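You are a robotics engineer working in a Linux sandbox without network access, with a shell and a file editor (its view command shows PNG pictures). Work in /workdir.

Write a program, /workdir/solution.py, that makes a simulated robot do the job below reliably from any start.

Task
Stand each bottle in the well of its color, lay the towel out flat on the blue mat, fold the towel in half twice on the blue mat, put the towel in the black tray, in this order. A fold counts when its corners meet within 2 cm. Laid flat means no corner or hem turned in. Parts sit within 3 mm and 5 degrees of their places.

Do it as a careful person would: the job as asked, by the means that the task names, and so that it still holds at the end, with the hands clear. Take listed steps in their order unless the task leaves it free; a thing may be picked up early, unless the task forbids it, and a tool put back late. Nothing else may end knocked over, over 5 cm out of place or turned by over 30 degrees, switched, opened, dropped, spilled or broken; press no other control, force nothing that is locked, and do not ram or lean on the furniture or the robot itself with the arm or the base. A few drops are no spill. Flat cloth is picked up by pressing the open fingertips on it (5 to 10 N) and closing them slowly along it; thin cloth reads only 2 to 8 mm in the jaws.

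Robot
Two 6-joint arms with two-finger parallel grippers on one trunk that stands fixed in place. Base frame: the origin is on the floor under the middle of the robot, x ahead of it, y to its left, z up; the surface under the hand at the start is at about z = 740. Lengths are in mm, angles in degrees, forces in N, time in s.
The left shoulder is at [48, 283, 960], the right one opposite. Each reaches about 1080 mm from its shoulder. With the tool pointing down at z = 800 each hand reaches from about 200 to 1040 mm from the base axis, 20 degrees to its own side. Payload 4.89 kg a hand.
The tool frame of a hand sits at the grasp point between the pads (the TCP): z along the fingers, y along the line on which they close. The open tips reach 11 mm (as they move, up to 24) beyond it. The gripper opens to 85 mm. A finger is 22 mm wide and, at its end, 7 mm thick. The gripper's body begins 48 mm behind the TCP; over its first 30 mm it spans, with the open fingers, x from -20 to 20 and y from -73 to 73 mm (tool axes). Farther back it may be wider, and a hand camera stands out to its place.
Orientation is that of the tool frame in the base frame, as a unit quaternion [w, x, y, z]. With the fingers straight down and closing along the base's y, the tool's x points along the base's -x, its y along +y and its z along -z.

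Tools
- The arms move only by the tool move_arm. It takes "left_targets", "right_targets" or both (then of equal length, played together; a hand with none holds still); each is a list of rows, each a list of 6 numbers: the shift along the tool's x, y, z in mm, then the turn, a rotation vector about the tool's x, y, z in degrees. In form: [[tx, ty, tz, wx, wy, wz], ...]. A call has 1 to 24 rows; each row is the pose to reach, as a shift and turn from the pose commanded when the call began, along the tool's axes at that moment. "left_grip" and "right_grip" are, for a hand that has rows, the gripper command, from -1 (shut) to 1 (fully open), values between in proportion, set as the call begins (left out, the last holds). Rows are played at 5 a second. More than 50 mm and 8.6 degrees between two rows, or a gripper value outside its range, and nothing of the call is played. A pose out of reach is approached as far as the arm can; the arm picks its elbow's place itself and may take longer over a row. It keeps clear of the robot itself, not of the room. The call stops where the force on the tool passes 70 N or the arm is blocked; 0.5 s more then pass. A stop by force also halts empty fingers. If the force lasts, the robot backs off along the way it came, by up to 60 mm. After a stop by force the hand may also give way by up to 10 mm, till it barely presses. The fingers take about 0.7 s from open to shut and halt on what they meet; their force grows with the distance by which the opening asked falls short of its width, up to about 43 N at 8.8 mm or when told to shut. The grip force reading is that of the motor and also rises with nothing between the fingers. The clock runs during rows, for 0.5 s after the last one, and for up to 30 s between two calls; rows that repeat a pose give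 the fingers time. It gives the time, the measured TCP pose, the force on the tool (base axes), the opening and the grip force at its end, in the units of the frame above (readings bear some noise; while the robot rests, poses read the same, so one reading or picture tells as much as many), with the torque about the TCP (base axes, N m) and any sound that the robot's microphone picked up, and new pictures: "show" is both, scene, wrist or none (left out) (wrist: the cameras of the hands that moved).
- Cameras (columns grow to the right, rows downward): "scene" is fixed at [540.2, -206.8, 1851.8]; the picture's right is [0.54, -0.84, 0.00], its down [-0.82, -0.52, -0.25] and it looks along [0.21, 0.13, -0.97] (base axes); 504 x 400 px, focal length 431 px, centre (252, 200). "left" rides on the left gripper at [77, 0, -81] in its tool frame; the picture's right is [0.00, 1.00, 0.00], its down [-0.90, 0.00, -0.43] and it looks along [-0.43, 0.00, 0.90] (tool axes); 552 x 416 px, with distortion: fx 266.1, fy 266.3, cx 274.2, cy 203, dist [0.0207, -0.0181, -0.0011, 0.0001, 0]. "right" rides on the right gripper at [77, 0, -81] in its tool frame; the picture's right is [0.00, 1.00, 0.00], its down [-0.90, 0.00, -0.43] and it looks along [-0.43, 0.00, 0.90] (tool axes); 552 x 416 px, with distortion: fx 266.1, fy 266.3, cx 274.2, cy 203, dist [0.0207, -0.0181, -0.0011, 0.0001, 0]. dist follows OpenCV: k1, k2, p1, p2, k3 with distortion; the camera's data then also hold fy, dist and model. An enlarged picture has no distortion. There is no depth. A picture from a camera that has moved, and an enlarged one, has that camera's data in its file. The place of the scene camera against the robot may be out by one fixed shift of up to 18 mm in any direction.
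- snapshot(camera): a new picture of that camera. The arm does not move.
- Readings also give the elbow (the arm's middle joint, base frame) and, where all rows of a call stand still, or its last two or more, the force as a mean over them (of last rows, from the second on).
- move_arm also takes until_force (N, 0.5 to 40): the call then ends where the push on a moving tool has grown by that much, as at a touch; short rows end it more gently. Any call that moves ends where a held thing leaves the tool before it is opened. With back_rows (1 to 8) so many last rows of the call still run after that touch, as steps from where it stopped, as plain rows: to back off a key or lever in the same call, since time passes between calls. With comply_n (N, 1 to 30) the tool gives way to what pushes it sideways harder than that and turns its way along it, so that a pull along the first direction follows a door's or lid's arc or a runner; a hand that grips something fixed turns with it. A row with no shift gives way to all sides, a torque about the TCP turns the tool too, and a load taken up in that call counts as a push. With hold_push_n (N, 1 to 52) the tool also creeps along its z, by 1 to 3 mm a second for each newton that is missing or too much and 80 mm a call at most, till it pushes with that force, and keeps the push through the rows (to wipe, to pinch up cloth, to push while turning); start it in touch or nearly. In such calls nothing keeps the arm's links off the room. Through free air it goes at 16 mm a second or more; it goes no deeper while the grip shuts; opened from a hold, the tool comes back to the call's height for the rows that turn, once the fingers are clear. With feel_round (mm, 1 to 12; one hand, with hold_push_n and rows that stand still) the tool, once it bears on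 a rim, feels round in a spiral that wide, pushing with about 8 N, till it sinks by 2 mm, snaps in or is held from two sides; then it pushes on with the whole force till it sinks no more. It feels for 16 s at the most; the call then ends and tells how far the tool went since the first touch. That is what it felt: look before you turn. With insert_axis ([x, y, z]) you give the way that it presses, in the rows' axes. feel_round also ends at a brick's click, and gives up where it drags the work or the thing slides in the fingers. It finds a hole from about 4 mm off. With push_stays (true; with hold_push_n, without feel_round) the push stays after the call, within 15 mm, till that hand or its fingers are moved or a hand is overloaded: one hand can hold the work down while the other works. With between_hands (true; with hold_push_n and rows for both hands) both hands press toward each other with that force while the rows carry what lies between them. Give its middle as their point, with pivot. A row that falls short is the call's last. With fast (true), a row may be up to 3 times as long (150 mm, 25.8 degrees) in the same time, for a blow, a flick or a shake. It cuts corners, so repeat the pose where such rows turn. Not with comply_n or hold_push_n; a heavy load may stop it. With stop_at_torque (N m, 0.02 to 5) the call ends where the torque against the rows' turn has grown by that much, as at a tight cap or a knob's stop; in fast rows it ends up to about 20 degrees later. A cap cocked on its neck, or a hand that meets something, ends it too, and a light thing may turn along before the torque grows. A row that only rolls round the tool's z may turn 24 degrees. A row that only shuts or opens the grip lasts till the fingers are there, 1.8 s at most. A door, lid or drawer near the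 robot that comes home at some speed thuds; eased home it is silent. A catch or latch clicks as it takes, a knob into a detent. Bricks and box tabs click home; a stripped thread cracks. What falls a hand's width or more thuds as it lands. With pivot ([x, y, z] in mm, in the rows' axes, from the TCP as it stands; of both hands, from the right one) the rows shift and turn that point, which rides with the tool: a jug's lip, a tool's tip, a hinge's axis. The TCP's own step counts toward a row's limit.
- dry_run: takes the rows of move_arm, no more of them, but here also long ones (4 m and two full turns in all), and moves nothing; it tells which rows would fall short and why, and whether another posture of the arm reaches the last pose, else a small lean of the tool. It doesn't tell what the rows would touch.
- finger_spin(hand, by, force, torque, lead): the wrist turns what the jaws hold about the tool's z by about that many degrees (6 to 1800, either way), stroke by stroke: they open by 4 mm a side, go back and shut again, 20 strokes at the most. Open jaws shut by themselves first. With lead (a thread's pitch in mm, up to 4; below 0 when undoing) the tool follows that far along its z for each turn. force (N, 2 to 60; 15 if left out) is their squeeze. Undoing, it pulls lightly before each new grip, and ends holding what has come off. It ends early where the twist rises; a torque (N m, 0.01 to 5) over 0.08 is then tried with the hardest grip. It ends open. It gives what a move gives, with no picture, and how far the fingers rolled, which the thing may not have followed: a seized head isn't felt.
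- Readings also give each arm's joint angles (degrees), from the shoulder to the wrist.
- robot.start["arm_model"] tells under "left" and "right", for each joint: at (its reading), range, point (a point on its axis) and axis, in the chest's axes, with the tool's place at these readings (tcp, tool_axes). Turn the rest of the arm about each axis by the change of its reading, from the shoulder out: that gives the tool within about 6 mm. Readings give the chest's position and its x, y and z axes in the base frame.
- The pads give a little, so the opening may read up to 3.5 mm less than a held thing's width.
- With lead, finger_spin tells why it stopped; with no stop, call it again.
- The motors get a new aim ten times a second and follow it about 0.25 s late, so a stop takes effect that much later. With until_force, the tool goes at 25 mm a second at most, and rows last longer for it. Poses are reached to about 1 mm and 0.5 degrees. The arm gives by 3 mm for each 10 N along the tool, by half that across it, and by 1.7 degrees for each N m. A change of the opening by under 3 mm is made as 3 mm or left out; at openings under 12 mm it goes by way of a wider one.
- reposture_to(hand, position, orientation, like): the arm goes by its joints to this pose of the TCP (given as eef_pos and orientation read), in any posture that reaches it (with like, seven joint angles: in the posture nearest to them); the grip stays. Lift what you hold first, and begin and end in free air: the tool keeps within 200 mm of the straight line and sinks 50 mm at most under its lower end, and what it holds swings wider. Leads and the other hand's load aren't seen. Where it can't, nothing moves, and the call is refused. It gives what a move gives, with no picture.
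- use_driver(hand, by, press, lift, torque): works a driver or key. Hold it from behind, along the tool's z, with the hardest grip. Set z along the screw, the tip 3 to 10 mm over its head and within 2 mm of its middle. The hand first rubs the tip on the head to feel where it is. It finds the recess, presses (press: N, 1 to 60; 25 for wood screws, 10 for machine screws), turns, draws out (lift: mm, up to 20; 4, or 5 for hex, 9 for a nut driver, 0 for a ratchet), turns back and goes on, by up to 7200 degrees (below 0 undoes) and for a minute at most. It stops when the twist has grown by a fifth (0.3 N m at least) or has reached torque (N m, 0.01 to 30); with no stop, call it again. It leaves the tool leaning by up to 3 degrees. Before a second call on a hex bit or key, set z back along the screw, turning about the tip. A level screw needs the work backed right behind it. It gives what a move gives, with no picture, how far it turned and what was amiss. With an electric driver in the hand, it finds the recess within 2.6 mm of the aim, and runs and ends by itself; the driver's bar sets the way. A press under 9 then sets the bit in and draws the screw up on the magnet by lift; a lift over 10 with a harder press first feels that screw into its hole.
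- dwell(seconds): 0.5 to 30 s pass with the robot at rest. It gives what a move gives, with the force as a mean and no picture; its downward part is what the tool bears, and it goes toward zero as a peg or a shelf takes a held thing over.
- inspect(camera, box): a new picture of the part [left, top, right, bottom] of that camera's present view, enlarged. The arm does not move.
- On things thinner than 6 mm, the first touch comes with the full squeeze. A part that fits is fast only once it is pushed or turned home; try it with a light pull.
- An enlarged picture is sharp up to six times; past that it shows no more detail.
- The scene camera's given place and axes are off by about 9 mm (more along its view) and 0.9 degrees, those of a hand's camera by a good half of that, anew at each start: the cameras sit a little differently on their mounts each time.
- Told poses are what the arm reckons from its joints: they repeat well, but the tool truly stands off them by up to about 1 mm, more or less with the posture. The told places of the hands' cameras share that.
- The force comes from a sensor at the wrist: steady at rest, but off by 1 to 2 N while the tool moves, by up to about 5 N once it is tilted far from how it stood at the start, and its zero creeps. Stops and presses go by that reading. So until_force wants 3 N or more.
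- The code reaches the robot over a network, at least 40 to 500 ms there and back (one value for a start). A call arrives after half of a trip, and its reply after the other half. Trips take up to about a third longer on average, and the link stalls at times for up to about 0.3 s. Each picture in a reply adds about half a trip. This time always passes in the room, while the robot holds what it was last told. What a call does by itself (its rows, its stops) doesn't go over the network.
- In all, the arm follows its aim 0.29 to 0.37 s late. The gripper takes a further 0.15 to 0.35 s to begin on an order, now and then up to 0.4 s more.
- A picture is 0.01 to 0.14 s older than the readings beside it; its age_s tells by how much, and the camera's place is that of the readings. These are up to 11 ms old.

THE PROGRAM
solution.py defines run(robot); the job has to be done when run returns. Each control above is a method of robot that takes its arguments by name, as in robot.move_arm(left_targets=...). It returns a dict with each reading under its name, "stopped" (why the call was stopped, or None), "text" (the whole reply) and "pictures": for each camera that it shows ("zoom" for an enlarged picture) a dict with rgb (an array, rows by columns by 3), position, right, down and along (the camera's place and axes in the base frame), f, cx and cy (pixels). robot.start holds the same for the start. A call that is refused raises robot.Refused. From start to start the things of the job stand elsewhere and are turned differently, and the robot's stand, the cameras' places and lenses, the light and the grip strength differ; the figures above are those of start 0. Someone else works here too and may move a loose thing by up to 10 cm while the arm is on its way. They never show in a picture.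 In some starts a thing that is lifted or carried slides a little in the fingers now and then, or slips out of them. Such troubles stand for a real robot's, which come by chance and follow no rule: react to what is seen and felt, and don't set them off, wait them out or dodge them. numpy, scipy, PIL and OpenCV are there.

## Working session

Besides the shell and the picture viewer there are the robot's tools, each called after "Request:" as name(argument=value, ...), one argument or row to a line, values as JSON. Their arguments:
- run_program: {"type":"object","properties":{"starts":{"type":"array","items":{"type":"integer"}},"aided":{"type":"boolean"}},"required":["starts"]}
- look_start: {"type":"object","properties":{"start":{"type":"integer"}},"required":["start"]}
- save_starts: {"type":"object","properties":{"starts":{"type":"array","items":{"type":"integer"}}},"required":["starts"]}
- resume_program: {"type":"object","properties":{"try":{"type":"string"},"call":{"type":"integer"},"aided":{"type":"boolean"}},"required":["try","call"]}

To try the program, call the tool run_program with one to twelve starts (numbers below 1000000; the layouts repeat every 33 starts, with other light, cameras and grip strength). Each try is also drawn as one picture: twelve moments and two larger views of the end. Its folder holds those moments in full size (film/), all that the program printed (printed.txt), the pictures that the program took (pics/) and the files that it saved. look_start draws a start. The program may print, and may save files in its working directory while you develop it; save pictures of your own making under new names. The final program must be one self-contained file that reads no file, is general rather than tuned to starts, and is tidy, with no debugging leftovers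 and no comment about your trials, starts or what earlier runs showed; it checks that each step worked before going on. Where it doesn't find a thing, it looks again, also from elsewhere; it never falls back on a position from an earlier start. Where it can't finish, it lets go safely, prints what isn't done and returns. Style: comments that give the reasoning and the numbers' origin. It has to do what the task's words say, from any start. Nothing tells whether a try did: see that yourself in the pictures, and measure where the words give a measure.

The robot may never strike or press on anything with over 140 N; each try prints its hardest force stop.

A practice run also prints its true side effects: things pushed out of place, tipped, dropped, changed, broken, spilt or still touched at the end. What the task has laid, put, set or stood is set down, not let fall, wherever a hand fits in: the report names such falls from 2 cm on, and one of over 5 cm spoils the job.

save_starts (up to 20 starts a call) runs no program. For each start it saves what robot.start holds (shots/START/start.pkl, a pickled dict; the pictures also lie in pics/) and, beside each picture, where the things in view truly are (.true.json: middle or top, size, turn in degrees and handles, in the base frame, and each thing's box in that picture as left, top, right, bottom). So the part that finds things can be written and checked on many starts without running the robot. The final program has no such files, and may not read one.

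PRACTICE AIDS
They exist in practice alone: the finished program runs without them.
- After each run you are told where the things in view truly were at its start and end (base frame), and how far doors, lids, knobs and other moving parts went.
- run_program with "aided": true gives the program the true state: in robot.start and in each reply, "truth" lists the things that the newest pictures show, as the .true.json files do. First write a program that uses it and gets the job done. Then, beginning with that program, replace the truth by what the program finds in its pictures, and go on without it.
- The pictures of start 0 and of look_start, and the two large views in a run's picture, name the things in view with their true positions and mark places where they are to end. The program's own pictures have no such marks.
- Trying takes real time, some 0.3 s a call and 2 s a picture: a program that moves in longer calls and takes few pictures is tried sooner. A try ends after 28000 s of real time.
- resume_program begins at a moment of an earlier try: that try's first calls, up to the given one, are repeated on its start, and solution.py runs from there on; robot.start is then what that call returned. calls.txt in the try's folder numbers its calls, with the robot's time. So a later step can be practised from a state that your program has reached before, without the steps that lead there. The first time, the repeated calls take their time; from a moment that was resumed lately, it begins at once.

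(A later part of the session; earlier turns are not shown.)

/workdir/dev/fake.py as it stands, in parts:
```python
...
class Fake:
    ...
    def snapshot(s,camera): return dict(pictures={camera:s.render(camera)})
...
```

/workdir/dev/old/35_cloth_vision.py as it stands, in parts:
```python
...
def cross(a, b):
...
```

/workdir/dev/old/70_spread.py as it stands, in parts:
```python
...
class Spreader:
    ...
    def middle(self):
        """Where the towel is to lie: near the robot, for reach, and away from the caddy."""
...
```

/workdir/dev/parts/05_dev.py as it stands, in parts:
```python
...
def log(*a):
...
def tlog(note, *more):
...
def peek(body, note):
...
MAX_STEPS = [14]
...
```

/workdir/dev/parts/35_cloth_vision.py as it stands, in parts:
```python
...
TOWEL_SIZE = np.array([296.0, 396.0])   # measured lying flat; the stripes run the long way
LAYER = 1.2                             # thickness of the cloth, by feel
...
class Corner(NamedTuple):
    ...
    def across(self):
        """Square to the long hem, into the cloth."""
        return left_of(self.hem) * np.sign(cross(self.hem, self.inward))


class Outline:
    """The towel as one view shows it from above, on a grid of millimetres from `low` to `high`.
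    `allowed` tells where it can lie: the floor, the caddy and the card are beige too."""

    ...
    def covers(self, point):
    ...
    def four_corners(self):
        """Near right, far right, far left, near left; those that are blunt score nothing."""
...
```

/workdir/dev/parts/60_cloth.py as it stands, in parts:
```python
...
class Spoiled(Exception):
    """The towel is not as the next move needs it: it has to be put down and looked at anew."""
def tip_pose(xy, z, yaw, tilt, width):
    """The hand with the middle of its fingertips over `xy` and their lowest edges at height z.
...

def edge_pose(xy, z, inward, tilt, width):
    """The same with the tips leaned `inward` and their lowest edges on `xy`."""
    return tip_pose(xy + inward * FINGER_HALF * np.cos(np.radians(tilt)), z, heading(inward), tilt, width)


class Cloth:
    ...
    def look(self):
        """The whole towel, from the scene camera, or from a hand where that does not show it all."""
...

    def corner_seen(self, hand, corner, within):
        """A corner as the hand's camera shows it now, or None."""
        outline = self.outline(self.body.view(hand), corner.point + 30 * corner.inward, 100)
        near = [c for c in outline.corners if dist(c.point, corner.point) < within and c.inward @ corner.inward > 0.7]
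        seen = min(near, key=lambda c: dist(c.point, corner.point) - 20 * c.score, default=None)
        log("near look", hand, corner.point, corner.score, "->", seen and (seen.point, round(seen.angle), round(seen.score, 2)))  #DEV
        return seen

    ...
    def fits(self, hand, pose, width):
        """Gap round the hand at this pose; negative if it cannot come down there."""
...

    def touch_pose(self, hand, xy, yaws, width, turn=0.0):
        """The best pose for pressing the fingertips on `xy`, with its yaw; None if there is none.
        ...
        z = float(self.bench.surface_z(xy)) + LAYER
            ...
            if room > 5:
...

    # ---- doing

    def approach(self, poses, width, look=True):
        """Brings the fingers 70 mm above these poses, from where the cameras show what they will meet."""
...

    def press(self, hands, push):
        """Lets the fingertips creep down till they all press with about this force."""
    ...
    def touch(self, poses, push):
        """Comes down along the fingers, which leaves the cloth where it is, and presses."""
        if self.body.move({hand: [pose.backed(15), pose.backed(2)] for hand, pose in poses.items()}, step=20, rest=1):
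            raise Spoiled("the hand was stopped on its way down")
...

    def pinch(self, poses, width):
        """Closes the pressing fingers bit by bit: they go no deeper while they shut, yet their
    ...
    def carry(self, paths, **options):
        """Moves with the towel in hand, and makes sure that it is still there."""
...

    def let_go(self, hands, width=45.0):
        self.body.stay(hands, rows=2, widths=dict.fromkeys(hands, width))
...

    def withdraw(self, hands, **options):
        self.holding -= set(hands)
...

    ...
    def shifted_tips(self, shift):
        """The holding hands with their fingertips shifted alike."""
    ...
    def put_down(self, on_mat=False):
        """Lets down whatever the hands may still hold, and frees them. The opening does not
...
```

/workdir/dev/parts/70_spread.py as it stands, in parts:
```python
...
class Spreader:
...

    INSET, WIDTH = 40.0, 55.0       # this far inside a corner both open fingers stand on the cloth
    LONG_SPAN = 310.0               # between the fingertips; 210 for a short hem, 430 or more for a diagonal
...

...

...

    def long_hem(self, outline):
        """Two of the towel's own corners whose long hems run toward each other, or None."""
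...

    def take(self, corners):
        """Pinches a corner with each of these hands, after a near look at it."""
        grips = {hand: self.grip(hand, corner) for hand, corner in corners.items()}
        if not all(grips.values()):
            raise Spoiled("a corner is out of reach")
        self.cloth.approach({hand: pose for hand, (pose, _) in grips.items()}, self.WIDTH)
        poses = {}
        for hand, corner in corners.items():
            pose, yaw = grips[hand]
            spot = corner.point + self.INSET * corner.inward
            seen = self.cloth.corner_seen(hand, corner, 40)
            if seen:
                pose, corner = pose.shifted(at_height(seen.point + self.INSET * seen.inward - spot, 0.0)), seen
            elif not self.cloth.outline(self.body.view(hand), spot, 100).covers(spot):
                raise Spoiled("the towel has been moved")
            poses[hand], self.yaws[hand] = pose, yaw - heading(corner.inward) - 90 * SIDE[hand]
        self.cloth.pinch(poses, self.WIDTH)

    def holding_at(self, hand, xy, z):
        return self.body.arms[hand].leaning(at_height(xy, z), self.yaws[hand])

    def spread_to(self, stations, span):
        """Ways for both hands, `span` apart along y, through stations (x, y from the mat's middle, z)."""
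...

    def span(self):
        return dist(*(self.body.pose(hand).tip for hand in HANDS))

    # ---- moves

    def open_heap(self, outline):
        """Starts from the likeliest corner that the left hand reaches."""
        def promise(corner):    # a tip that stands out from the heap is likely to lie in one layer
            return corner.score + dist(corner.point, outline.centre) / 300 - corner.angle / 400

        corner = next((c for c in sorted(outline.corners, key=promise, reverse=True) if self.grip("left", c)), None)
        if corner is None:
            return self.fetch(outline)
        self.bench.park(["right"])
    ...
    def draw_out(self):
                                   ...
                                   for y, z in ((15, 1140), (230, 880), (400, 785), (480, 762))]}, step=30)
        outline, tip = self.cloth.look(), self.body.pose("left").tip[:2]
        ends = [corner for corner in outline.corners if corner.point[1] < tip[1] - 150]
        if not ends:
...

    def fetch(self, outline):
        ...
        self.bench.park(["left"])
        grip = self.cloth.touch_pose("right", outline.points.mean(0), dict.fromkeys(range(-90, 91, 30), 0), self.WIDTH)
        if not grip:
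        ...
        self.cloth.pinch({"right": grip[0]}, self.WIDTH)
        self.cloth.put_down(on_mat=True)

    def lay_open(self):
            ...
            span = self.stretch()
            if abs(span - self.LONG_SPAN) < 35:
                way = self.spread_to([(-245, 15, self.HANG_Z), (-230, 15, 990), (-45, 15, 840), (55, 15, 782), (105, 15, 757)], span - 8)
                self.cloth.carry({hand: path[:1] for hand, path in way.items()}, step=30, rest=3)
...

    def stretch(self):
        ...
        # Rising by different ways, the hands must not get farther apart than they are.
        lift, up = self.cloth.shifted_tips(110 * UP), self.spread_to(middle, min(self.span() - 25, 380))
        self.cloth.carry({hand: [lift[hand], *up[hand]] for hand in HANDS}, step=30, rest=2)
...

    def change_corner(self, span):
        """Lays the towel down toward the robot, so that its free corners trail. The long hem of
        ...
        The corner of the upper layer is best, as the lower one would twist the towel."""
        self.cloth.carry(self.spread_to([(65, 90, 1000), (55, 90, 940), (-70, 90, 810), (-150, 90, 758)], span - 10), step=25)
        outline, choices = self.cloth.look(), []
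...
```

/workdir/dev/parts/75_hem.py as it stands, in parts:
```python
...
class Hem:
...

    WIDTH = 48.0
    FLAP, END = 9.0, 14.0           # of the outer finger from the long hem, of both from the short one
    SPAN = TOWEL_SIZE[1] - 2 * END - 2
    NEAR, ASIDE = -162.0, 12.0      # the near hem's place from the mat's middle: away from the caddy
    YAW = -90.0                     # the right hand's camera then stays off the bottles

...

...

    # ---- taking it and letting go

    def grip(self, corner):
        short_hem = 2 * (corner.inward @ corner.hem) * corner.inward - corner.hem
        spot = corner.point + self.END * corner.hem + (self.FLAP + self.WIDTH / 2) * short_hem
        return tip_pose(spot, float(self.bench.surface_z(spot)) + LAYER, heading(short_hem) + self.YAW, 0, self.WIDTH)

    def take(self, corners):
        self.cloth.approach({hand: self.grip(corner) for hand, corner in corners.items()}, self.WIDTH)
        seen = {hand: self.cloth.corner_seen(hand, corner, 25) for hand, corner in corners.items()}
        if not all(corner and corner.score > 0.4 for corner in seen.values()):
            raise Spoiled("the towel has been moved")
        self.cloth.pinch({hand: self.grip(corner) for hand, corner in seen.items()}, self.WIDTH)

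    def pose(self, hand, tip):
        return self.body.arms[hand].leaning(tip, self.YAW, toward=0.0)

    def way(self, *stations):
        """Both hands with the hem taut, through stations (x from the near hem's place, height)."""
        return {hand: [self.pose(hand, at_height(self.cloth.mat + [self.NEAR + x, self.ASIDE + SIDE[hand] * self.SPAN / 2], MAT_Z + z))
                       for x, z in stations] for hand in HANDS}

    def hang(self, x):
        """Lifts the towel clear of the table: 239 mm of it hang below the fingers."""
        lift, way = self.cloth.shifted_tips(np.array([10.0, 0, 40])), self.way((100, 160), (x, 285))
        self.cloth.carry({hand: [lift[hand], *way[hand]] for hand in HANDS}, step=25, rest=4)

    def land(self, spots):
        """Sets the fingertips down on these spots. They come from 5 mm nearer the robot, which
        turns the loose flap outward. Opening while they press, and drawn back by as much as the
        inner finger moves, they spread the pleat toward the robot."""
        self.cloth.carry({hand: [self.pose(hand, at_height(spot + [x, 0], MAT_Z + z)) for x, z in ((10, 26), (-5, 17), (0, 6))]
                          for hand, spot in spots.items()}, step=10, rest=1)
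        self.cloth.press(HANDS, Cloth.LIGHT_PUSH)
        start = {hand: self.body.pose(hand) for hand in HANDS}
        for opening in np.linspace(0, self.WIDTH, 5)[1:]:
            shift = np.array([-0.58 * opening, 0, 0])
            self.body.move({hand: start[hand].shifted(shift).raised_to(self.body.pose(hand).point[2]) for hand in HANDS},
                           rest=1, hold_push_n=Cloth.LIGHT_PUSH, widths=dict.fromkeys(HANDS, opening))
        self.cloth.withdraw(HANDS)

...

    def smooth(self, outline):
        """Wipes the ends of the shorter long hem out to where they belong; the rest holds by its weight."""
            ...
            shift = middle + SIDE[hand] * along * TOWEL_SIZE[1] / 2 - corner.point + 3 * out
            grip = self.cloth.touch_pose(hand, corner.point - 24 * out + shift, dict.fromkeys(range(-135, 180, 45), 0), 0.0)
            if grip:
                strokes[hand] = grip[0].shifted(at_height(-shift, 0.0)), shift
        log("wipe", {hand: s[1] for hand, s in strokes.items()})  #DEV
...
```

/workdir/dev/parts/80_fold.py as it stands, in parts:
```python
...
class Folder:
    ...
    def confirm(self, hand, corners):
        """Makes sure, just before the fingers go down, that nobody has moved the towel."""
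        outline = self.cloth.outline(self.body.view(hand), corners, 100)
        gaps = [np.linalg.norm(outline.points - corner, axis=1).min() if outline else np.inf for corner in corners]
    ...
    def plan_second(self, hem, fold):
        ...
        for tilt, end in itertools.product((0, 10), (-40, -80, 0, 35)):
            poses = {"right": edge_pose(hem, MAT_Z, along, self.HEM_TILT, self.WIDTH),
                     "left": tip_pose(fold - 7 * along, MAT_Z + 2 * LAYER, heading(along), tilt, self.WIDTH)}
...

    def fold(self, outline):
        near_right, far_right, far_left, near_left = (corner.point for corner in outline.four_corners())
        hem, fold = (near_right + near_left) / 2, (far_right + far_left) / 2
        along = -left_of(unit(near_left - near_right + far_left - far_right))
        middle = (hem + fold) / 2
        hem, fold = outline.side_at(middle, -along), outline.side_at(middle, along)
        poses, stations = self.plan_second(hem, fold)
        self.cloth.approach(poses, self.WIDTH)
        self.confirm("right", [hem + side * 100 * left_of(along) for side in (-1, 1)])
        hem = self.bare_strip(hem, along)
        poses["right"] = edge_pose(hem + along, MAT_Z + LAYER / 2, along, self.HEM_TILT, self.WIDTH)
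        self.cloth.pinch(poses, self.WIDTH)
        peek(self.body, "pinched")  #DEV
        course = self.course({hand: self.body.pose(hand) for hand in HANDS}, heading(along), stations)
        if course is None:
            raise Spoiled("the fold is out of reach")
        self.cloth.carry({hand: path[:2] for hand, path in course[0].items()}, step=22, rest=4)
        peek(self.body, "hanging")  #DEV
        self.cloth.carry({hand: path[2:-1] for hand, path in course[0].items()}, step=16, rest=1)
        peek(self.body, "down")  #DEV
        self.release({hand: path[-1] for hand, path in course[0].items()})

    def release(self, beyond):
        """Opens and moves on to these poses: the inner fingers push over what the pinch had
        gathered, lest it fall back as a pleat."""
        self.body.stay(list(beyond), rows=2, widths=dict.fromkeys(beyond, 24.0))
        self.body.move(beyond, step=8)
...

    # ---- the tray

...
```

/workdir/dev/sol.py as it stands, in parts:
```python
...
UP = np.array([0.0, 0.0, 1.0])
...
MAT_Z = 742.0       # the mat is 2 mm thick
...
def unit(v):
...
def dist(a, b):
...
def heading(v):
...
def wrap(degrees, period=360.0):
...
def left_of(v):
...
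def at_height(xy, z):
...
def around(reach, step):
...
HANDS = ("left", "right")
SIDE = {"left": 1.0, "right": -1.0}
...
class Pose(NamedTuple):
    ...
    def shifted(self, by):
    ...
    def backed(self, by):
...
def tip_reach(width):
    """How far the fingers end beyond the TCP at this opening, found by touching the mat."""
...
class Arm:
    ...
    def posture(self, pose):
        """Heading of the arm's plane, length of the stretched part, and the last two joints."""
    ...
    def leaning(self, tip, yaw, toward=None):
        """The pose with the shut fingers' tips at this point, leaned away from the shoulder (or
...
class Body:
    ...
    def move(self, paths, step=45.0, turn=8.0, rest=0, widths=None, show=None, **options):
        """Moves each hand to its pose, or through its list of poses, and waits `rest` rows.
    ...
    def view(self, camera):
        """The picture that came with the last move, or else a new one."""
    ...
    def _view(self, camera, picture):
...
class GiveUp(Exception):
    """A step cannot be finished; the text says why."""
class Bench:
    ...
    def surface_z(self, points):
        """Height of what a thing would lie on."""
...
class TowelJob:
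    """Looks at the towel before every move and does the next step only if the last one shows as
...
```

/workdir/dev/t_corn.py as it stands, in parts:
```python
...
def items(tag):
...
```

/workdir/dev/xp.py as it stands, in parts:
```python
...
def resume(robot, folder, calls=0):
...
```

View /workdir/pics/m.png

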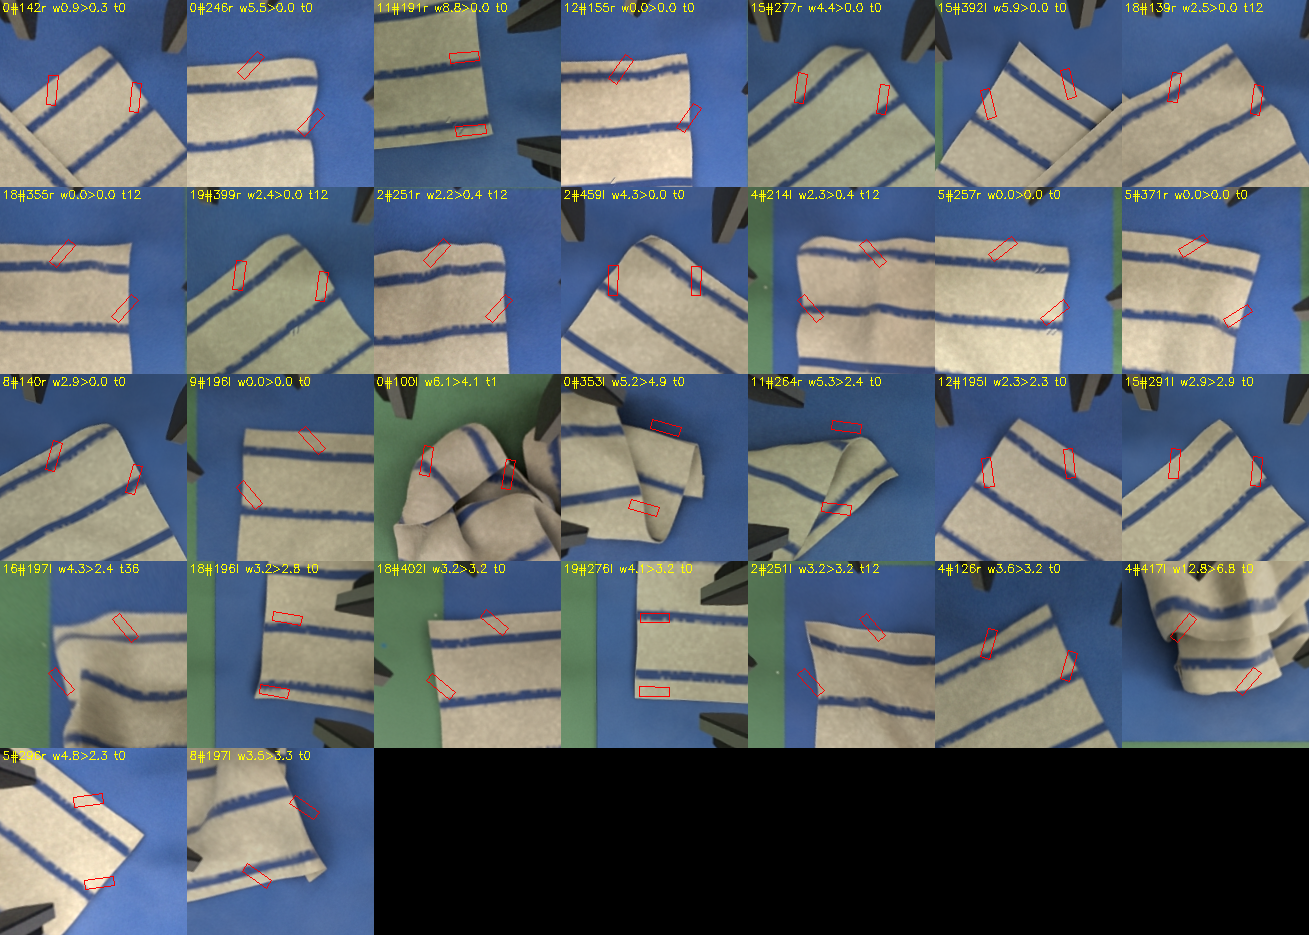

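```bash
cd /workdir/dev; f=../runs/039_start12/log.txt; n=$(grep -n "v90 area" $f | cut -d: -f1); sed -n "$((n-8)),$((n+16))p" $f | cut -c1-250; echo; n=$(grep -n "v99 area" $f | cut -d: -f1); sed -n "$((n+1)),$((n+9))p" $f | cut -c1-330;  n=$(grep -n "SPOILED out of reach" $f | cut -d: -f1); sed -n "$((n-3)),$((n+1))p" $f | cut -c1-250; python3 views.py 3 039s12:87 039s12:90 039s12:91
```

```text
  [#302 762.1s/2260] L[ 569.4  164.2 1069. ] e[ 0.3 -0.4 -1. ] F[ 0.   0.5 -0.1] w2.3 R[ 569.8 -164.4 1070.2] e[0.7 0.4 0.2] F[ 0.4  0.  -0.1] w2.3  
  [#303 767.3s/2285] L[919.8 165.1 783. ] e[0.7 0.5 1. ] F[-1.6  0.   0.8] w2.3 R[ 919.2 -164.1  783. ] e[0.1 0.7 1. ] F[-0.3 -0.1 -0.1] w2.3  
  [#304 769.0s/2289] L[919.7 165.1 783.1] e[-0.1  0.   0.1] F[-1.1  0.6 -0.2] w44.9 R[ 919.2 -164.1  782.8] e[ 0.   0.  -0.2] F[-0.5 -0.6  0.1] w45.3 {'left_grip': 0.06, 'right_grip': 0.06} 
  [#305 770.8s/2292] L[919.6 164.9 853.3] e[ 0.1 -0.4  0.2] F[-0.6  0.8 -0.5] w44.9 R[ 919.4 -163.9  852.8] e[0.3 0.1 0. ] F[ 0.  -0.4 -0.8] w45.3  
did heap
  [#306 775.4s/2297] L[ 470.   519.3 1000.4] e[ 0.  -0.7  0.4] F[0.  0.2 0. ] w44.9 R[ 471.1 -521.1 1000.5] e[ 1.1 -1.1  0.5] F[ 0.6 -0.1  0. ] w45.3  
  view 89 scene
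  view 90 scene
T #308 look [[933, -176, 743], [821, 20, 743], [693, 220, 741], [923, 193, 750]] 0.4 773.0 d01 226 d23 232 d03 369 d12 237 max 463 v90 area 0.384 open 1.00 [889.1  60.7  28.6] [197.4 465.3] [31.5 66.3] [(928, -180, 0.0), (932, 192, 0.1), (689, 220, 0
== step 0 TowelJob.flatten #308
  [#309 781.6s/2306] L[896.9 -93.5 825.2] e[2.4 0.7 2.4] F[-0.8 -0.1  1.7] w54.7 {'left_grip': 0.29} 
  view 91 left
near look left [ 928.  -180.3] 0.0 -> (array([ 944.3, -209.4]), 37, 0.0)
  [#310 783.5s/2308] L[ 922.8 -154.   775.7] e[-3.7  5.4  7.9] F[-1.   0.   0.8] w54.7  
  [#311 784.6s/2309] L[ 922.2 -155.2  773.2] e[-0.6 -1.2 -2.5] F[-0.8  0.   1.1] w54.7 T[-9.8  8.4 -4. ] lev0.07 {'hold_push_n': 8.0} 
  [#312 785.8s/2310] L[ 922.  -155.3  771.1] e[-0.2 -0.1 -2.1] F[-0.6  0.4  1.1] w54.7 T[-6.   7.1 -1.8] lev0.14 {'hold_push_n': 8.0} 
  [#313 787.0s/2311] L[ 921.5 -156.6  769.2] e[-0.5 -1.3 -1.9] F[-0.6 -0.1  1. ] w54.7 T[-9.   9.3 -2.1] lev0.14 {'hold_push_n': 8.0} 
  [#314 788.1s/2313] L[ 920.5 -157.6  767.2] e[-1. -1. -2.] F[-0.5  0.1  1.3] w54.7 T[-6.   9.3 -1.8] lev0.14 {'hold_push_n': 8.0} 
  [#315 789.3s/2314] L[ 920.3 -157.4  765.1] e[-0.2  0.2 -2.1] F[-0.5  0.   1.3] w54.7 T[-6.6  9.3 -2.6] lev0.14 {'hold_push_n': 8.0} 
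SPOILED the fingers found nothing to press on
  [#316 794.9s/2319] L[473.9 520.1 999.2] e[ 3.9  0.1 -0.8] F[-0.6  0.  -0.1] w54.7  
  [#317 796.0s/2321] L[473.9 520.4 999.1] e[ 3.9  0.4 -0.9] F[-0.3  0.2  0.3] w54.7  
  view 92 scene
  view 93 scene
T #319 look [[933, -176, 743], [821, 20, 743], [693, 220, 741], [923, 193, 750]] 0.4 773.0 d01 226 d23 232 d03 369 d12 237 max 463 v93 area 0.385 open 1.00 [889.   60.7  28.6] [197.3 465.3] [31.4 67.1] [(928, -180, 0.0), (932, 192, 0.1), (689, 220, 0

== step 0 TowelJob.flatten #341
  [#342 842.2s/2375] L[893.3 -95.9 824.1] e[-1.3 -1.5  1.3] F[-1.  -0.1  1. ] w54.7 {'left_grip': 0.29} 
  view 100 left
near look left [ 928.  -180.5] 0.0 -> (array([ 945. , -211.3]), 38, 0.0)
  [#343 844.2s/2378] L[ 922.3 -154.1  778.8] e[-4.9  7.3 11. ] F[-0.9  0.6  0.6] w54.7  
SPOILED the hand was stopped on its way down
  [#344 849.8s/2384] L[472.4 521.1 999.2] e[ 2.4  1.1 -0.8] F[-0.5  0.4  0. ] w54.7  
  [#345 850.9s/2385] L[472.6 521.3 999.2] e[ 2.6  1.3 -0.8] F[-0.6  0.5  0.3] w54.7  
  view 101 scene
  [#214 538.0s/1416] L[709.1 143.8 768.8] e[-0.1 -0.1  0.4] F[0.7 0.  8.4] w10.8 T[ -1.9 -14.9   1. ] lev0.07 R[ 696.3 -179.3  767.8] e[ 0.2 -0.1  0.3] F[-0.5 -0.4  8.1] w11.3 T[-1.  2.  2.] lev0.00 {'hold_push_n': 8.0, 'left_grip': -0.72, 'right_gri
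  [#215 543.7s/1441] L[709.2 144.  769.9] e[0.1 0.2 1.1] F[-1.4  2.   8.7] w3.2 T[  4.2 -15.1   7. ] lev0.15 R[ 696.5 -179.2  767.6] e[ 0.2  0.1 -0.2] F[-0.1  1.5  7.8] w2.8 T[-0.9 11.   2. ] lev0.24 {'hold_push_n': 8.0, 'left_grip': -1.0, 'right_gri
  [#216 549.1s/1465] L[ 964.9  170.2 1046.1] e[-1.7 -9.7 -3.6] F[ -1.2 -19.4  -0.9] w2.1 R[ 965.4 -174.8 1045.3] e[-1.2 11.3 -4.4] F[ 0.1 20.2 -0.2] w2.8  
SPOILED out of reach
  [#217 551.0s/1474] L[ 852.8  256.4 1050.4] e[-1.1 -0.4  2. ] F[ -0.5 -20.2  -0.3] w2.1 R[ 851.   -89.1 1045.7] e[ 0.6 -0.4 -1.5] F[ 0.7 19.9  0.2] w2.8  
```

View /workdir/pics/m.png

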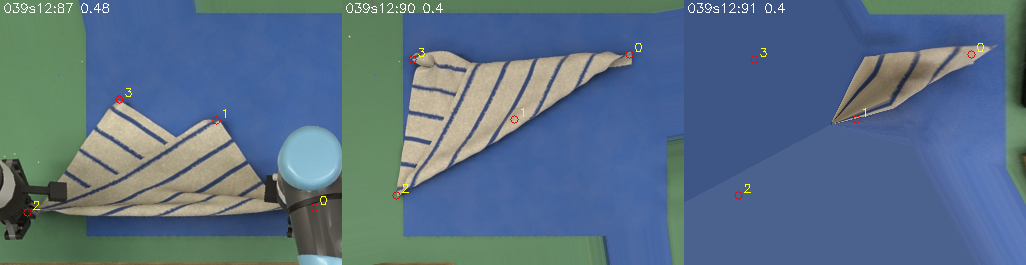

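```bash
cd /workdir/runs; awk '/^def run\(robot\)/{n=NR} {a[NR]=$0} END{for(i=n;i<=NR;i++) print a[i]}' 015_start0/solution.py; cat 015_start0/log.txt | cut -c1-200; grep -n "FOLD1\|== step 0 TowelJob" 039_start12/log.txt | head -3;  grep -n "v47 area" 039_start12/log.txt | cut -c1-60; sed -n 1,265p ../dev/parts/50_bottles.py | grep -n "def \|class "
```

```text
def run(robot):
    body, bench = resume(robot, 0)
    L, R = body.arms["left"], body.arms["right"]
    mx, my, _ = bench.poses["mat"]
    box = [600, 1020, my - 260, my + 300]
    p = {k: body.pose(k) for k in HANDS}
    hg = {"left": 25, "right": 0}
    up = {k: [hinged(p[k], P(0, 0, 100), hg[k] / 2, -90), hinged(p[k], P(0, -40, 215), hg[k], -90)] for k in HANDS}
    log([body.arms[k].reaches(q) for k in HANDS for q in up[k]])
    body.move(up, step=25, rest=3)
    scene(body, "lifted", box)
    body.move({k: [hinged(p[k], s, hg[k], -90) for s in (P(0, -25, 175), P(0, 70, 80), P(0, 160, 10))] for k in HANDS}, step=20, rest=2)
    scene(body, "down", box)
    body.stay(HANDS, widths=dict.fromkeys(HANDS, 25))
    body.move({k: body.pose(k).shifted(P(0, 25, 70)) for k in HANDS}, step=20, rest=1, show="wrist")
    bench.park(rest=2)
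    c, mid = scene(body, "released", box)
    bench.look_from({"left": (mx - 20, my + 60, 980, 0)})
[np.True_, np.True_, np.True_, np.True_]
  [379.4s/103] L[929.7 -49.8 977.1] e[ 1.4 -1.  -4.7] F[-1.2  1.1 -0.1] w2.3 R[664.8 -65.9 979.3] e[ 0.9 -0.7 -5.2] F[ 1.5 -1.3 -2.2] w2.3  
TRUTH lifted [[653, -74, 776], [947, -77, 777], [951, -61, 771], [656, -68, 774]] 0.07 972.0
  view 1 scene
  view 2 scene
  [384.9s/129] L[928.5 151.3 777.4] e[0.2 0.1 0.6] F[-0.7  0.5  0.3] w2.3 R[663.1 134.9 780.1] e[-0.8  0.1  0.6] F[ 1.2 -1.8 -1.3] w2.3  
TRUTH down [[649, -39, 745], [947, -42, 747], [949, -41, 746], [653, -38, 743]] 0.48 772.0
  view 3 scene
  view 4 scene
  [387.6s/141] L[928.5 151.3 777.4] e[0. 0. 0.] F[0.1 0.9 0.2] w25.2 R[663.1 134.8 780. ] e[ 0.  -0.1 -0.1] F[ 1.3 -1.2 -1.8] w25.2 {'left_grip': -0.41, 'right_grip': -0.41} 
  [389.8s/149] L[928.4 176.1 847. ] e[-0.1 -0.2 -0.4] F[-0.1  1.1  0.4] w25.2 R[663.3 159.7 850. ] e[ 0.2 -0.1  0. ] F[ 1.2 -1.6 -2.1] w25.2  
  [395.7s/153] L[470.5 521.6 998.5] e[ 0.5  1.6 -1.5] F[ 0.3 -0.4 -0.3] w25.2 R[ 468.4 -519.1 1000.6] e[-1.6  0.9  0.6] F[-0.1  0.5 -0.3] w25.2  
TRUTH released [[650, -39, 745], [947, -42, 747], [949, -41, 746], [653, -38, 744]] 0.51 754.0
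  view 5 scene
  view 6 scene
  [401.8s/160] L[793.9  46.3 979.3] e[-0.3  0.7 -0.7] F[-0.2 -0.3 -0.4] w85.3 {'left_grip': 1.0} 
  view 7 left
184:== step 0 TowelJob.flatten #78
242:== step 0 TowelJob.flatten #121
268:== step 0 TowelJob.flatten #140
241:T #121 look [[688, -212, 743], [915, -191, 743], [945, 1
3:class BottleSorter:
13:    def __init__(self, bench):
16:    def run(self):
33:    def room(self, hand, pose, width, color):
44:    def hover(pose):
48:    def grasp_pose(self, bottle, yaw, tilt):
55:    def grasps(self, bottle, tilts, ideal=0):
68:    def placing_pose(self, hand, grasp, bottle, goal):
86:    def free_spots(self, bottle, lying=False):
101:    def plan(self, bottle):
120:    def advance(self, bottle):
143:    def look_again(self, view, bottle):
160:    def holds(self, hand):
164:    def by_cap(self, hand):
167:    def take(self, hand, bottle, grasp):
184:    def let_go(self, hand, width, **options):
188:    def carried(self, hand, held):
194:    def place(self, hand, held, goal):
222:    def put_back(self, hand, held):
232:    def lower(self, hand, held, goal, depth):
244:        def height():
259:    def release(self, hand, goal):
```

```bash
cd /workdir/dev; cp -r parts old/parts039; python3 - <<'EOF'
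import re
p='parts/60_cloth.py'; s=open(p).read()
a=s.index('    def touch_pose('); b=s.index('    # ---- doing')
s=s[:a]+'''    def best_touch(self, hand, options, width):
        """The best pose for pressing the fingertips on the cloth, and its option; None if there is
        none. An option is a spot, a yaw, a cost, and the turn that the roll joint must have left."""
        best, best_cost = None, np.inf
        for option, tilt in itertools.product(options, (0, 12, -12, 24, -24, 36, -36)):
            xy, yaw, cost, turn = option[:4]
            pose = tip_pose(xy, float(self.bench.surface_z(xy)) + LAYER, yaw, tilt, width)
            room = self.fits(hand, pose, width) if cost + abs(tilt) < best_cost else -1.0
            if room > 5:
                roll = self.body.arms[hand].posture(pose)[3]
                total = cost + abs(tilt) + 4 * max(0, 20 - room) + 4 * max(0, abs(roll - turn) - 130) + abs(roll) / 20
                if total < best_cost:
                    best, best_cost = (pose, option), total
        return best

    def touch_pose(self, hand, xy, width):
        """A pose for pressing on this spot at any yaw, or None."""
        best = self.best_touch(hand, [(xy, yaw, 0, 0) for yaw in range(-150, 180, 30)], width)
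        return best and best[0]

'''+s[b:]
s=s.replace('''        if self.body.move({hand: [pose.backed(15), pose.backed(2)] for hand, pose in poses.items()}, step=20, rest=1):''',
'''        if self.body.move({hand: [pose.backed(by) for by in (55, 15, 2)] for hand, pose in poses.items()}, step=20, rest=1):''')
s=s.replace('''    def let_go(self, hands, width=45.0):''','''    def span(self):
        return dist(*(self.body.pose(hand).tip for hand in HANDS))

    def pull_taut(self, apart):
        """Draws the hands toward these poses till the towel pulls. Returns their distance, less the
        8 mm that they run on while the stop takes effect."""
        taut = self.carry(apart, step=4, until_force=3.5)
        log("span", self.span() - 8, taut)  #DEV
        if not taut:
            raise Spoiled("the towel never came taut")
        return self.span() - 8

    def let_go(self, hands, width=45.0):''')
s=s.replace('''def edge_pose(''','''# Cloth buckles readily along its threads but badly on the bias. So a corner is pinched square to a
# hem: FLAP is left between that hem and the outer finger, END between the other and their middle.
PINCH, FLAP, END = 48.0, 9.0, 14.0
DEEP = FLAP + PINCH / 2


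def edge_pose(''')
open(p,'w').write(s)

p='parts/35_cloth_vision.py'; s=open(p).read()
s=s.replace('''        return left_of(self.hem) * np.sign(cross(self.hem, self.inward))
''','''        return left_of(self.hem) * np.sign(cross(self.hem, self.inward))

    @property
    def short_hem(self):
        return 2 * (self.inward @ self.hem) * self.inward - self.hem
''')
open(p,'w').write(s)

p='parts/70_spread.py'; s=open(p).read()
a=s.index('    INSET, WIDTH ='); b=s.index('    def long_hem(')
s=s[:a]+'''    INSET = 33.0        # of the pinch on a tip of the heap
    HANG_Z = 1045.0     # the towel then hangs just clear of the table

    def __init__(self, cloth):
        self.cloth, self.bench, self.body = cloth, cloth.bench, cloth.body
        self.yaws = {}      # at which each hand's corner points to the other hand
        self.used = {}      # how much of the long hem each hand's pinch takes up
        self.failed = []    # tips that could not be got hold of since the towel last moved

    # ---- corners

    def grip(self, hand, corner):
        """Square to a hem if it is a clean corner, else across the tip, or askew where room or reach
        want it. Returns the pose, and the option with the length of hem that it uses; or None."""
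        ways = [(self.INSET * corner.inward, heading(corner.inward) + skew, 40 + abs(skew), corner.inward, 40.0)
                for skew in around(45, 15)]
        if corner.score > 0.5:
            ways += [(END * corner.hem + DEEP * corner.short_hem, heading(corner.hem), 0, corner.hem, END),
                     (END * corner.short_hem + DEEP * corner.hem, heading(corner.short_hem), 10, corner.hem, FLAP + PINCH)]
        options = [(corner.point + offset, yaw + flip, cost, wrap(-90 * SIDE[hand] - heading(body)), used)
                   for offset, yaw, cost, body, used in ways for flip in (0, 180)]
        return self.cloth.best_touch(hand, sorted(options, key=lambda option: option[2]), PINCH)

'''+s[b:]
a=s.index('    def take(self'); b=s.index('    def holding_at(')
s=s[:a]+'''    def take(self, corners):
        """Pinches a corner with each of these hands, after a near look at it."""
        self.failed += [corner.point for corner in corners.values()]
        grips = {hand: self.grip(hand, corner) for hand, corner in corners.items()}
        if not all(grips.values()):
            raise Spoiled("a corner is out of reach")
        self.cloth.approach({hand: pose for hand, (pose, _) in grips.items()}, PINCH)
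        for hand, corner in corners.items():
            seen, spot = self.cloth.corner_seen(hand, corner, 25), grips[hand][1][0]
            if seen:
                grips[hand] = self.grip(hand, seen) or grips[hand]
            elif not self.cloth.outline(self.body.view(hand), spot, 100).covers(spot):
                raise Spoiled("the towel has been moved")
            _, yaw, _, turn, self.used[hand] = grips[hand][1]
            self.yaws[hand] = yaw + turn
        self.cloth.pinch({hand: pose for hand, (pose, _) in grips.items()}, PINCH)

'''+s[b:]
s=s.replace('''    def span(self):
        return dist(*(self.body.pose(hand).tip for hand in HANDS))

''','')
s=s.replace('''            return corner.score + dist(corner.point, outline.centre) / 300 - corner.angle / 400
''','''            tried = sum(dist(corner.point, point) < 25 for point in self.failed)
            return corner.score + dist(corner.point, outline.centre) / 300 - corner.angle / 400 - tried
''')
s=s.replace('''        outline, tip = self.cloth.look(), self.body.pose("left").tip[:2]
''','''        self.failed = []
        outline, tip = self.cloth.look(), self.body.pose("left").tip[:2]
''')
a=s.index('        grip = self.cloth.touch_pose("right"'); b=s.index('        self.cloth.put_down(on_mat')
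s=s[:a]+'''        pose = self.cloth.touch_pose("right", outline.points.mean(0), PINCH)
        if not pose:
            raise GiveUp("the towel lies out of reach")
        self.cloth.approach({"right": pose}, PINCH, look=False)
        self.cloth.pinch({"right": pose}, PINCH)
'''+s[b:]
s=s.replace('''            if abs(span - self.LONG_SPAN) < 35:''','''            log("expected", TOWEL_SIZE[1] - sum(self.used.values()))  #DEV
            if abs(span + sum(self.used.values()) - TOWEL_SIZE[1]) < 32:''')
s=s.replace('(105, 15, 757)], span - 8)','(105, 15, 757)], span)').replace('(-150, 90, 758)], span - 10)','(-150, 90, 758)], span)')
a=s.index('        lift, up = self.cloth.shifted_tips(110'); b=s.index('    def change_corner(')
s=s[:a]+'''        lift, up = self.cloth.shifted_tips(110 * UP), self.spread_to(middle, min(self.cloth.span() - 25, 380))
        self.cloth.carry({hand: [lift[hand], *up[hand]] for hand in HANDS}, step=30, rest=2)
        return self.cloth.pull_taut(self.spread_to(middle, 520))

'''+s[b:]
open(p,'w').write(s)

p='parts/75_hem.py'; s=open(p).read()
a=s.index('    WIDTH = 48.0'); b=s.index('    NEAR, ASIDE')
s=s[:a]+s[b:]
s=s.replace('self.WIDTH','PINCH')
a=s.index('    # ---- taking it and letting go'); b=s.index('    def smooth(')
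s=s[:a]+'''    # ---- taking it and letting go

    def grip(self, corner):
        spot = corner.point + END * corner.hem + DEEP * corner.short_hem
        return tip_pose(spot, float(self.bench.surface_z(spot)) + LAYER, heading(corner.short_hem) + self.YAW, 0, PINCH)

    def take(self, corners):
        self.cloth.approach({hand: self.grip(corner) for hand, corner in corners.items()}, PINCH)
        seen = {hand: self.cloth.corner_seen(hand, corner, 25) for hand, corner in corners.items()}
        if not all(corner and corner.score > 0.4 for corner in seen.values()):
            raise Spoiled("the towel has been moved")
        self.cloth.pinch({hand: self.grip(corner) for hand, corner in seen.items()}, PINCH)

    def way(self, span, *stations):
        """Both hands, `span` apart, through stations (x from the near hem's place, height)."""
        def pose(hand, x, z):
            xy = self.cloth.mat + [self.NEAR + x, self.ASIDE + SIDE[hand] * span / 2]
            return self.body.arms[hand].leaning(at_height(xy, MAT_Z + z), self.YAW, toward=0.0)

        return {hand: [pose(hand, x, z) for x, z in stations] for hand in HANDS}

    def lift(self, span, *stations):
        rise, way = self.cloth.shifted_tips(40 * UP), self.way(span, *stations)
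        self.cloth.carry({hand: [rise[hand], *way[hand]] for hand in HANDS}, step=25, rest=4)

    SLOPE = ((72, 22), (100, 3))
    DRAW = 18.0

    def land(self, span):
        """The flap sticks 12 mm or more out of the fingers, and a straight descent would tuck it
        under. So they come down on a slope toward the towel, which turns the flap outward. Opening
        while they press and draw back, they then spread the pleat and take up the slack."""
        self.cloth.carry(self.way(span, *self.SLOPE), step=8, rest=1)
        shot(self.body, "landed")  #DEV
        self.cloth.press(HANDS, 5.0)
        for before, opening in itertools.pairwise(np.linspace(0, PINCH, 5)):
            shift = np.array([-self.DRAW, 0, tip_reach(opening) - tip_reach(before)])
            self.body.move({hand: self.body.pose(hand).shifted(shift) for hand in HANDS},
                           step=5, rest=1, hold_push_n=5.0, widths=dict.fromkeys(HANDS, opening))
            shot(self.body, "opening")  #DEV
        self.cloth.withdraw(HANDS)

    # ---- moves

    def lay_flat(self, corners):
        """The free hem meets the mat first; the hands then draw toward the robot and down at about
        45 degrees, farther than the 239 mm that hang below them, so that it is dragged smooth."""
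        self.take(corners)
        self.lift(self.cloth.span() - 10, (100, 160), (200, 285))
        span = self.cloth.pull_taut(self.way(TOWEL_SIZE[1] + 20, (200, 285)))
        self.cloth.carry(self.way(span, (330, 285)), step=22, rest=4)
        self.cloth.carry(self.way(span, (338, 255), (330, 232), (170, 88), (98, 38)), step=22)
        shot(self.body, "dragged")  #DEV
        self.land(span)

'''+s[b:]
s=s.replace('''            grip = self.cloth.touch_pose(hand, corner.point - 24 * out + shift, dict.fromkeys(range(-135, 180, 45), 0), 0.0)
            if grip:
                strokes[hand] = grip[0].shifted(at_height(-shift, 0.0)), shift''','''            pose = self.cloth.touch_pose(hand, corner.point - 24 * out + shift, 0.0)
            if pose:
                strokes[hand] = pose.shifted(at_height(-shift, 0.0)), shift''')
a=s.index('    def fold(self, outline)')
s=s[:a]+'''    def fold(self, outline):
        """Pinched up at both ends of its long middle line and lifted, the towel hangs in two equal
        halves, 124 mm below the fingers. It is then laid down with its hems toward the robot."""
        near_right, far_right, far_left, near_left = outline.four_corners()
        ends = {"left": [near_left, far_left], "right": [near_right, far_right]}
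        self.cloth.approach(self.middle_grips(ends), PINCH)
        seen = {hand: [self.cloth.corner_seen(hand, corner, 15, outline.points) for corner in ends[hand]] for hand in HANDS}
        if not all(corner and corner.score > 0.4 for corners in seen.values() for corner in corners):
            raise Spoiled("the towel has been moved")
        self.cloth.pinch(self.middle_grips(seen), PINCH)
        peek(self.body, "pinched")  #DEV
        span = self.cloth.span() - 1
        self.lift(span, (110, 165), (-10, 165))
        peek(self.body, "hanging")  #DEV
        self.cloth.carry(self.way(span, (-12, 128), (60, 55), (100, 24), (124, 12)), step=16, rest=1)
        peek(self.body, "down")  #DEV
        self.cloth.release({hand: path[0] for hand, path in self.way(span, (154, 14)).items()})

    def middle_grips(self, ends):
        poses = {}
        for hand, (near, far) in ends.items():
            along = unit(far.point - near.point)
            spot = (near.point + far.point) / 2 - SIDE[hand] * END * left_of(along)
            poses[hand] = tip_pose(spot, MAT_Z + LAYER, heading(along) + self.YAW, 0, PINCH)
        return poses
'''
open(p,'w').write(s)

p='parts/80_fold.py'; s=open(p).read()
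a=s.index('    def release(self'); b=s.index('    # ---- the tray')
rel=s[a:b]; s=s[:a]+s[b:]
s=s.replace('self.release(','self.cloth.release(')
open(p,'w').write(s)
p='parts/60_cloth.py'; s=open(p).read()
s=s.replace('    def withdraw(self',rel.replace('self.cloth.','self.')+'    def withdraw(self')
s=s.replace('''    def corner_seen(self, hand, corner, within):
        """A corner as the hand's camera shows it now, or None."""
        outline = self.outline(self.body.view(hand), corner.point + 30 * corner.inward, 100)
''','''    def corner_seen(self, hand, corner, within, about=None):
        """A corner as the hand's camera shows it now, or None."""
        outline = self.outline(self.body.view(hand), corner.point + 30 * corner.inward, 100)
''')
open(p,'w').write(s)
p='parts/05_dev.py'; s=open(p).read()
s+='''

SHOTS = [False]


def shot(body, note):
    if SHOTS[0]:
        for hand in SHOTS[0]:
            body._view(hand, body.robot.snapshot(camera=hand)["pictures"][hand])
        tlog(note)
'''
open(p,'w').write(s)
EOF
python3 --version; sed -i 's/corner_seen(hand, corner, 15, outline.points)/corner_seen(hand, corner, 15)/' parts/75_hem.py; sed -i 's/within, about=None):/within):/' parts/60_cloth.py
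cat > r1.py <<'EOF'
def run(robot):
    body, bench = resume(robot, "039_start12", 121)
    job = TowelJob(bench); MAX_STEPS[0] = 3; SHOTS[0] = ["left"]
    try: job.run()
    except DevStop: pass
    print(job.done)
EOF
./mk.sh r1.py; sed -n 118,122p ../runs/039_start12/calls.txt
```

```text
Python 3.13.15
118 299.9 s move_arm
119 304.4 s move_arm
120 304.5 s snapshot
121 304.8 s inspect
122 309.0 s move_arm
```

Request:
resume_program(
  try="039_start12",
  call=119,
  aided=true,
)

```text
start 12: the program ran to its end; ended at 455 s after 72 calls; force stops 0; side effects: none; picture: runs/040_start12/film.png
truly, at the start (base frame, mm): color wheel caddy middle [693.0, -364.0, 758.0], turned 13.0 degrees; white squeeze bottle middle [786.0, 2.0, 798.0], turned 166.0 degrees; red squeeze bottle middle [925.0, 39.0, 798.0], turned 22.0 degrees; orange squeeze bottle middle [830.0, -162.0, 798.0], turned 179.0 degrees; yellow squeeze bottle middle [913.0, -148.0, 798.0], turned 59.0 degrees; green squeeze bottle middle [679.0, 35.0, 798.0], turned 78.0 degrees; blue squeeze bottle middle [773.0, -81.0, 798.0], turned 124.0 degrees; purple squeeze bottle middle [910.0, -52.0, 798.0], turned -178.0 degrees; towel middle [826.0, 359.0, 760.0], its own corners [[809.0, 337.0, 753.0], [912.0, 256.0, 758.0], [873.0, 362.0, 758.0], [728.0, 466.0, 741.0]], 27% lying open; blue mat top [815.0, -15.0, 742.0], turned -90.0 degrees; linen tray top [925.0, -398.0, 744.0], turned -96.0 degrees; black tray middle [925.0, -398.0, 752.0], turned -96.0 degrees
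truly, at the end (base frame, mm): color wheel caddy middle [693.0, -364.0, 758.0], turned 13.0 degrees; white squeeze bottle middle [693.0, -365.0, 804.0], turned 166.0 degrees; red squeeze bottle middle [709.0, -312.0, 804.0], turned 92.0 degrees; orange squeeze bottle middle [747.0, -351.0, 804.0], turned -161.0 degrees; yellow squeeze bottle middle [731.0, -405.0, 804.0], turned 59.0 degrees; green squeeze bottle middle [678.0, -416.0, 804.0], turned 62.0 degrees; blue squeeze bottle middle [640.0, -377.0, 804.0], turned 134.0 degrees; purple squeeze bottle middle [656.0, -324.0, 804.0], turned 147.0 degrees; towel middle [777.0, -3.0, 746.0], its own corners [[651.0, -196.0, 744.0], [912.0, -199.0, 743.0], [910.0, 194.0, 743.0], [652.0, 188.0, 743.0]], 84% lying open; blue mat top [815.0, -15.0, 742.0], turned -90.0 degrees; linen tray top [925.0, -398.0, 744.0], turned -96.0 degrees
0
```

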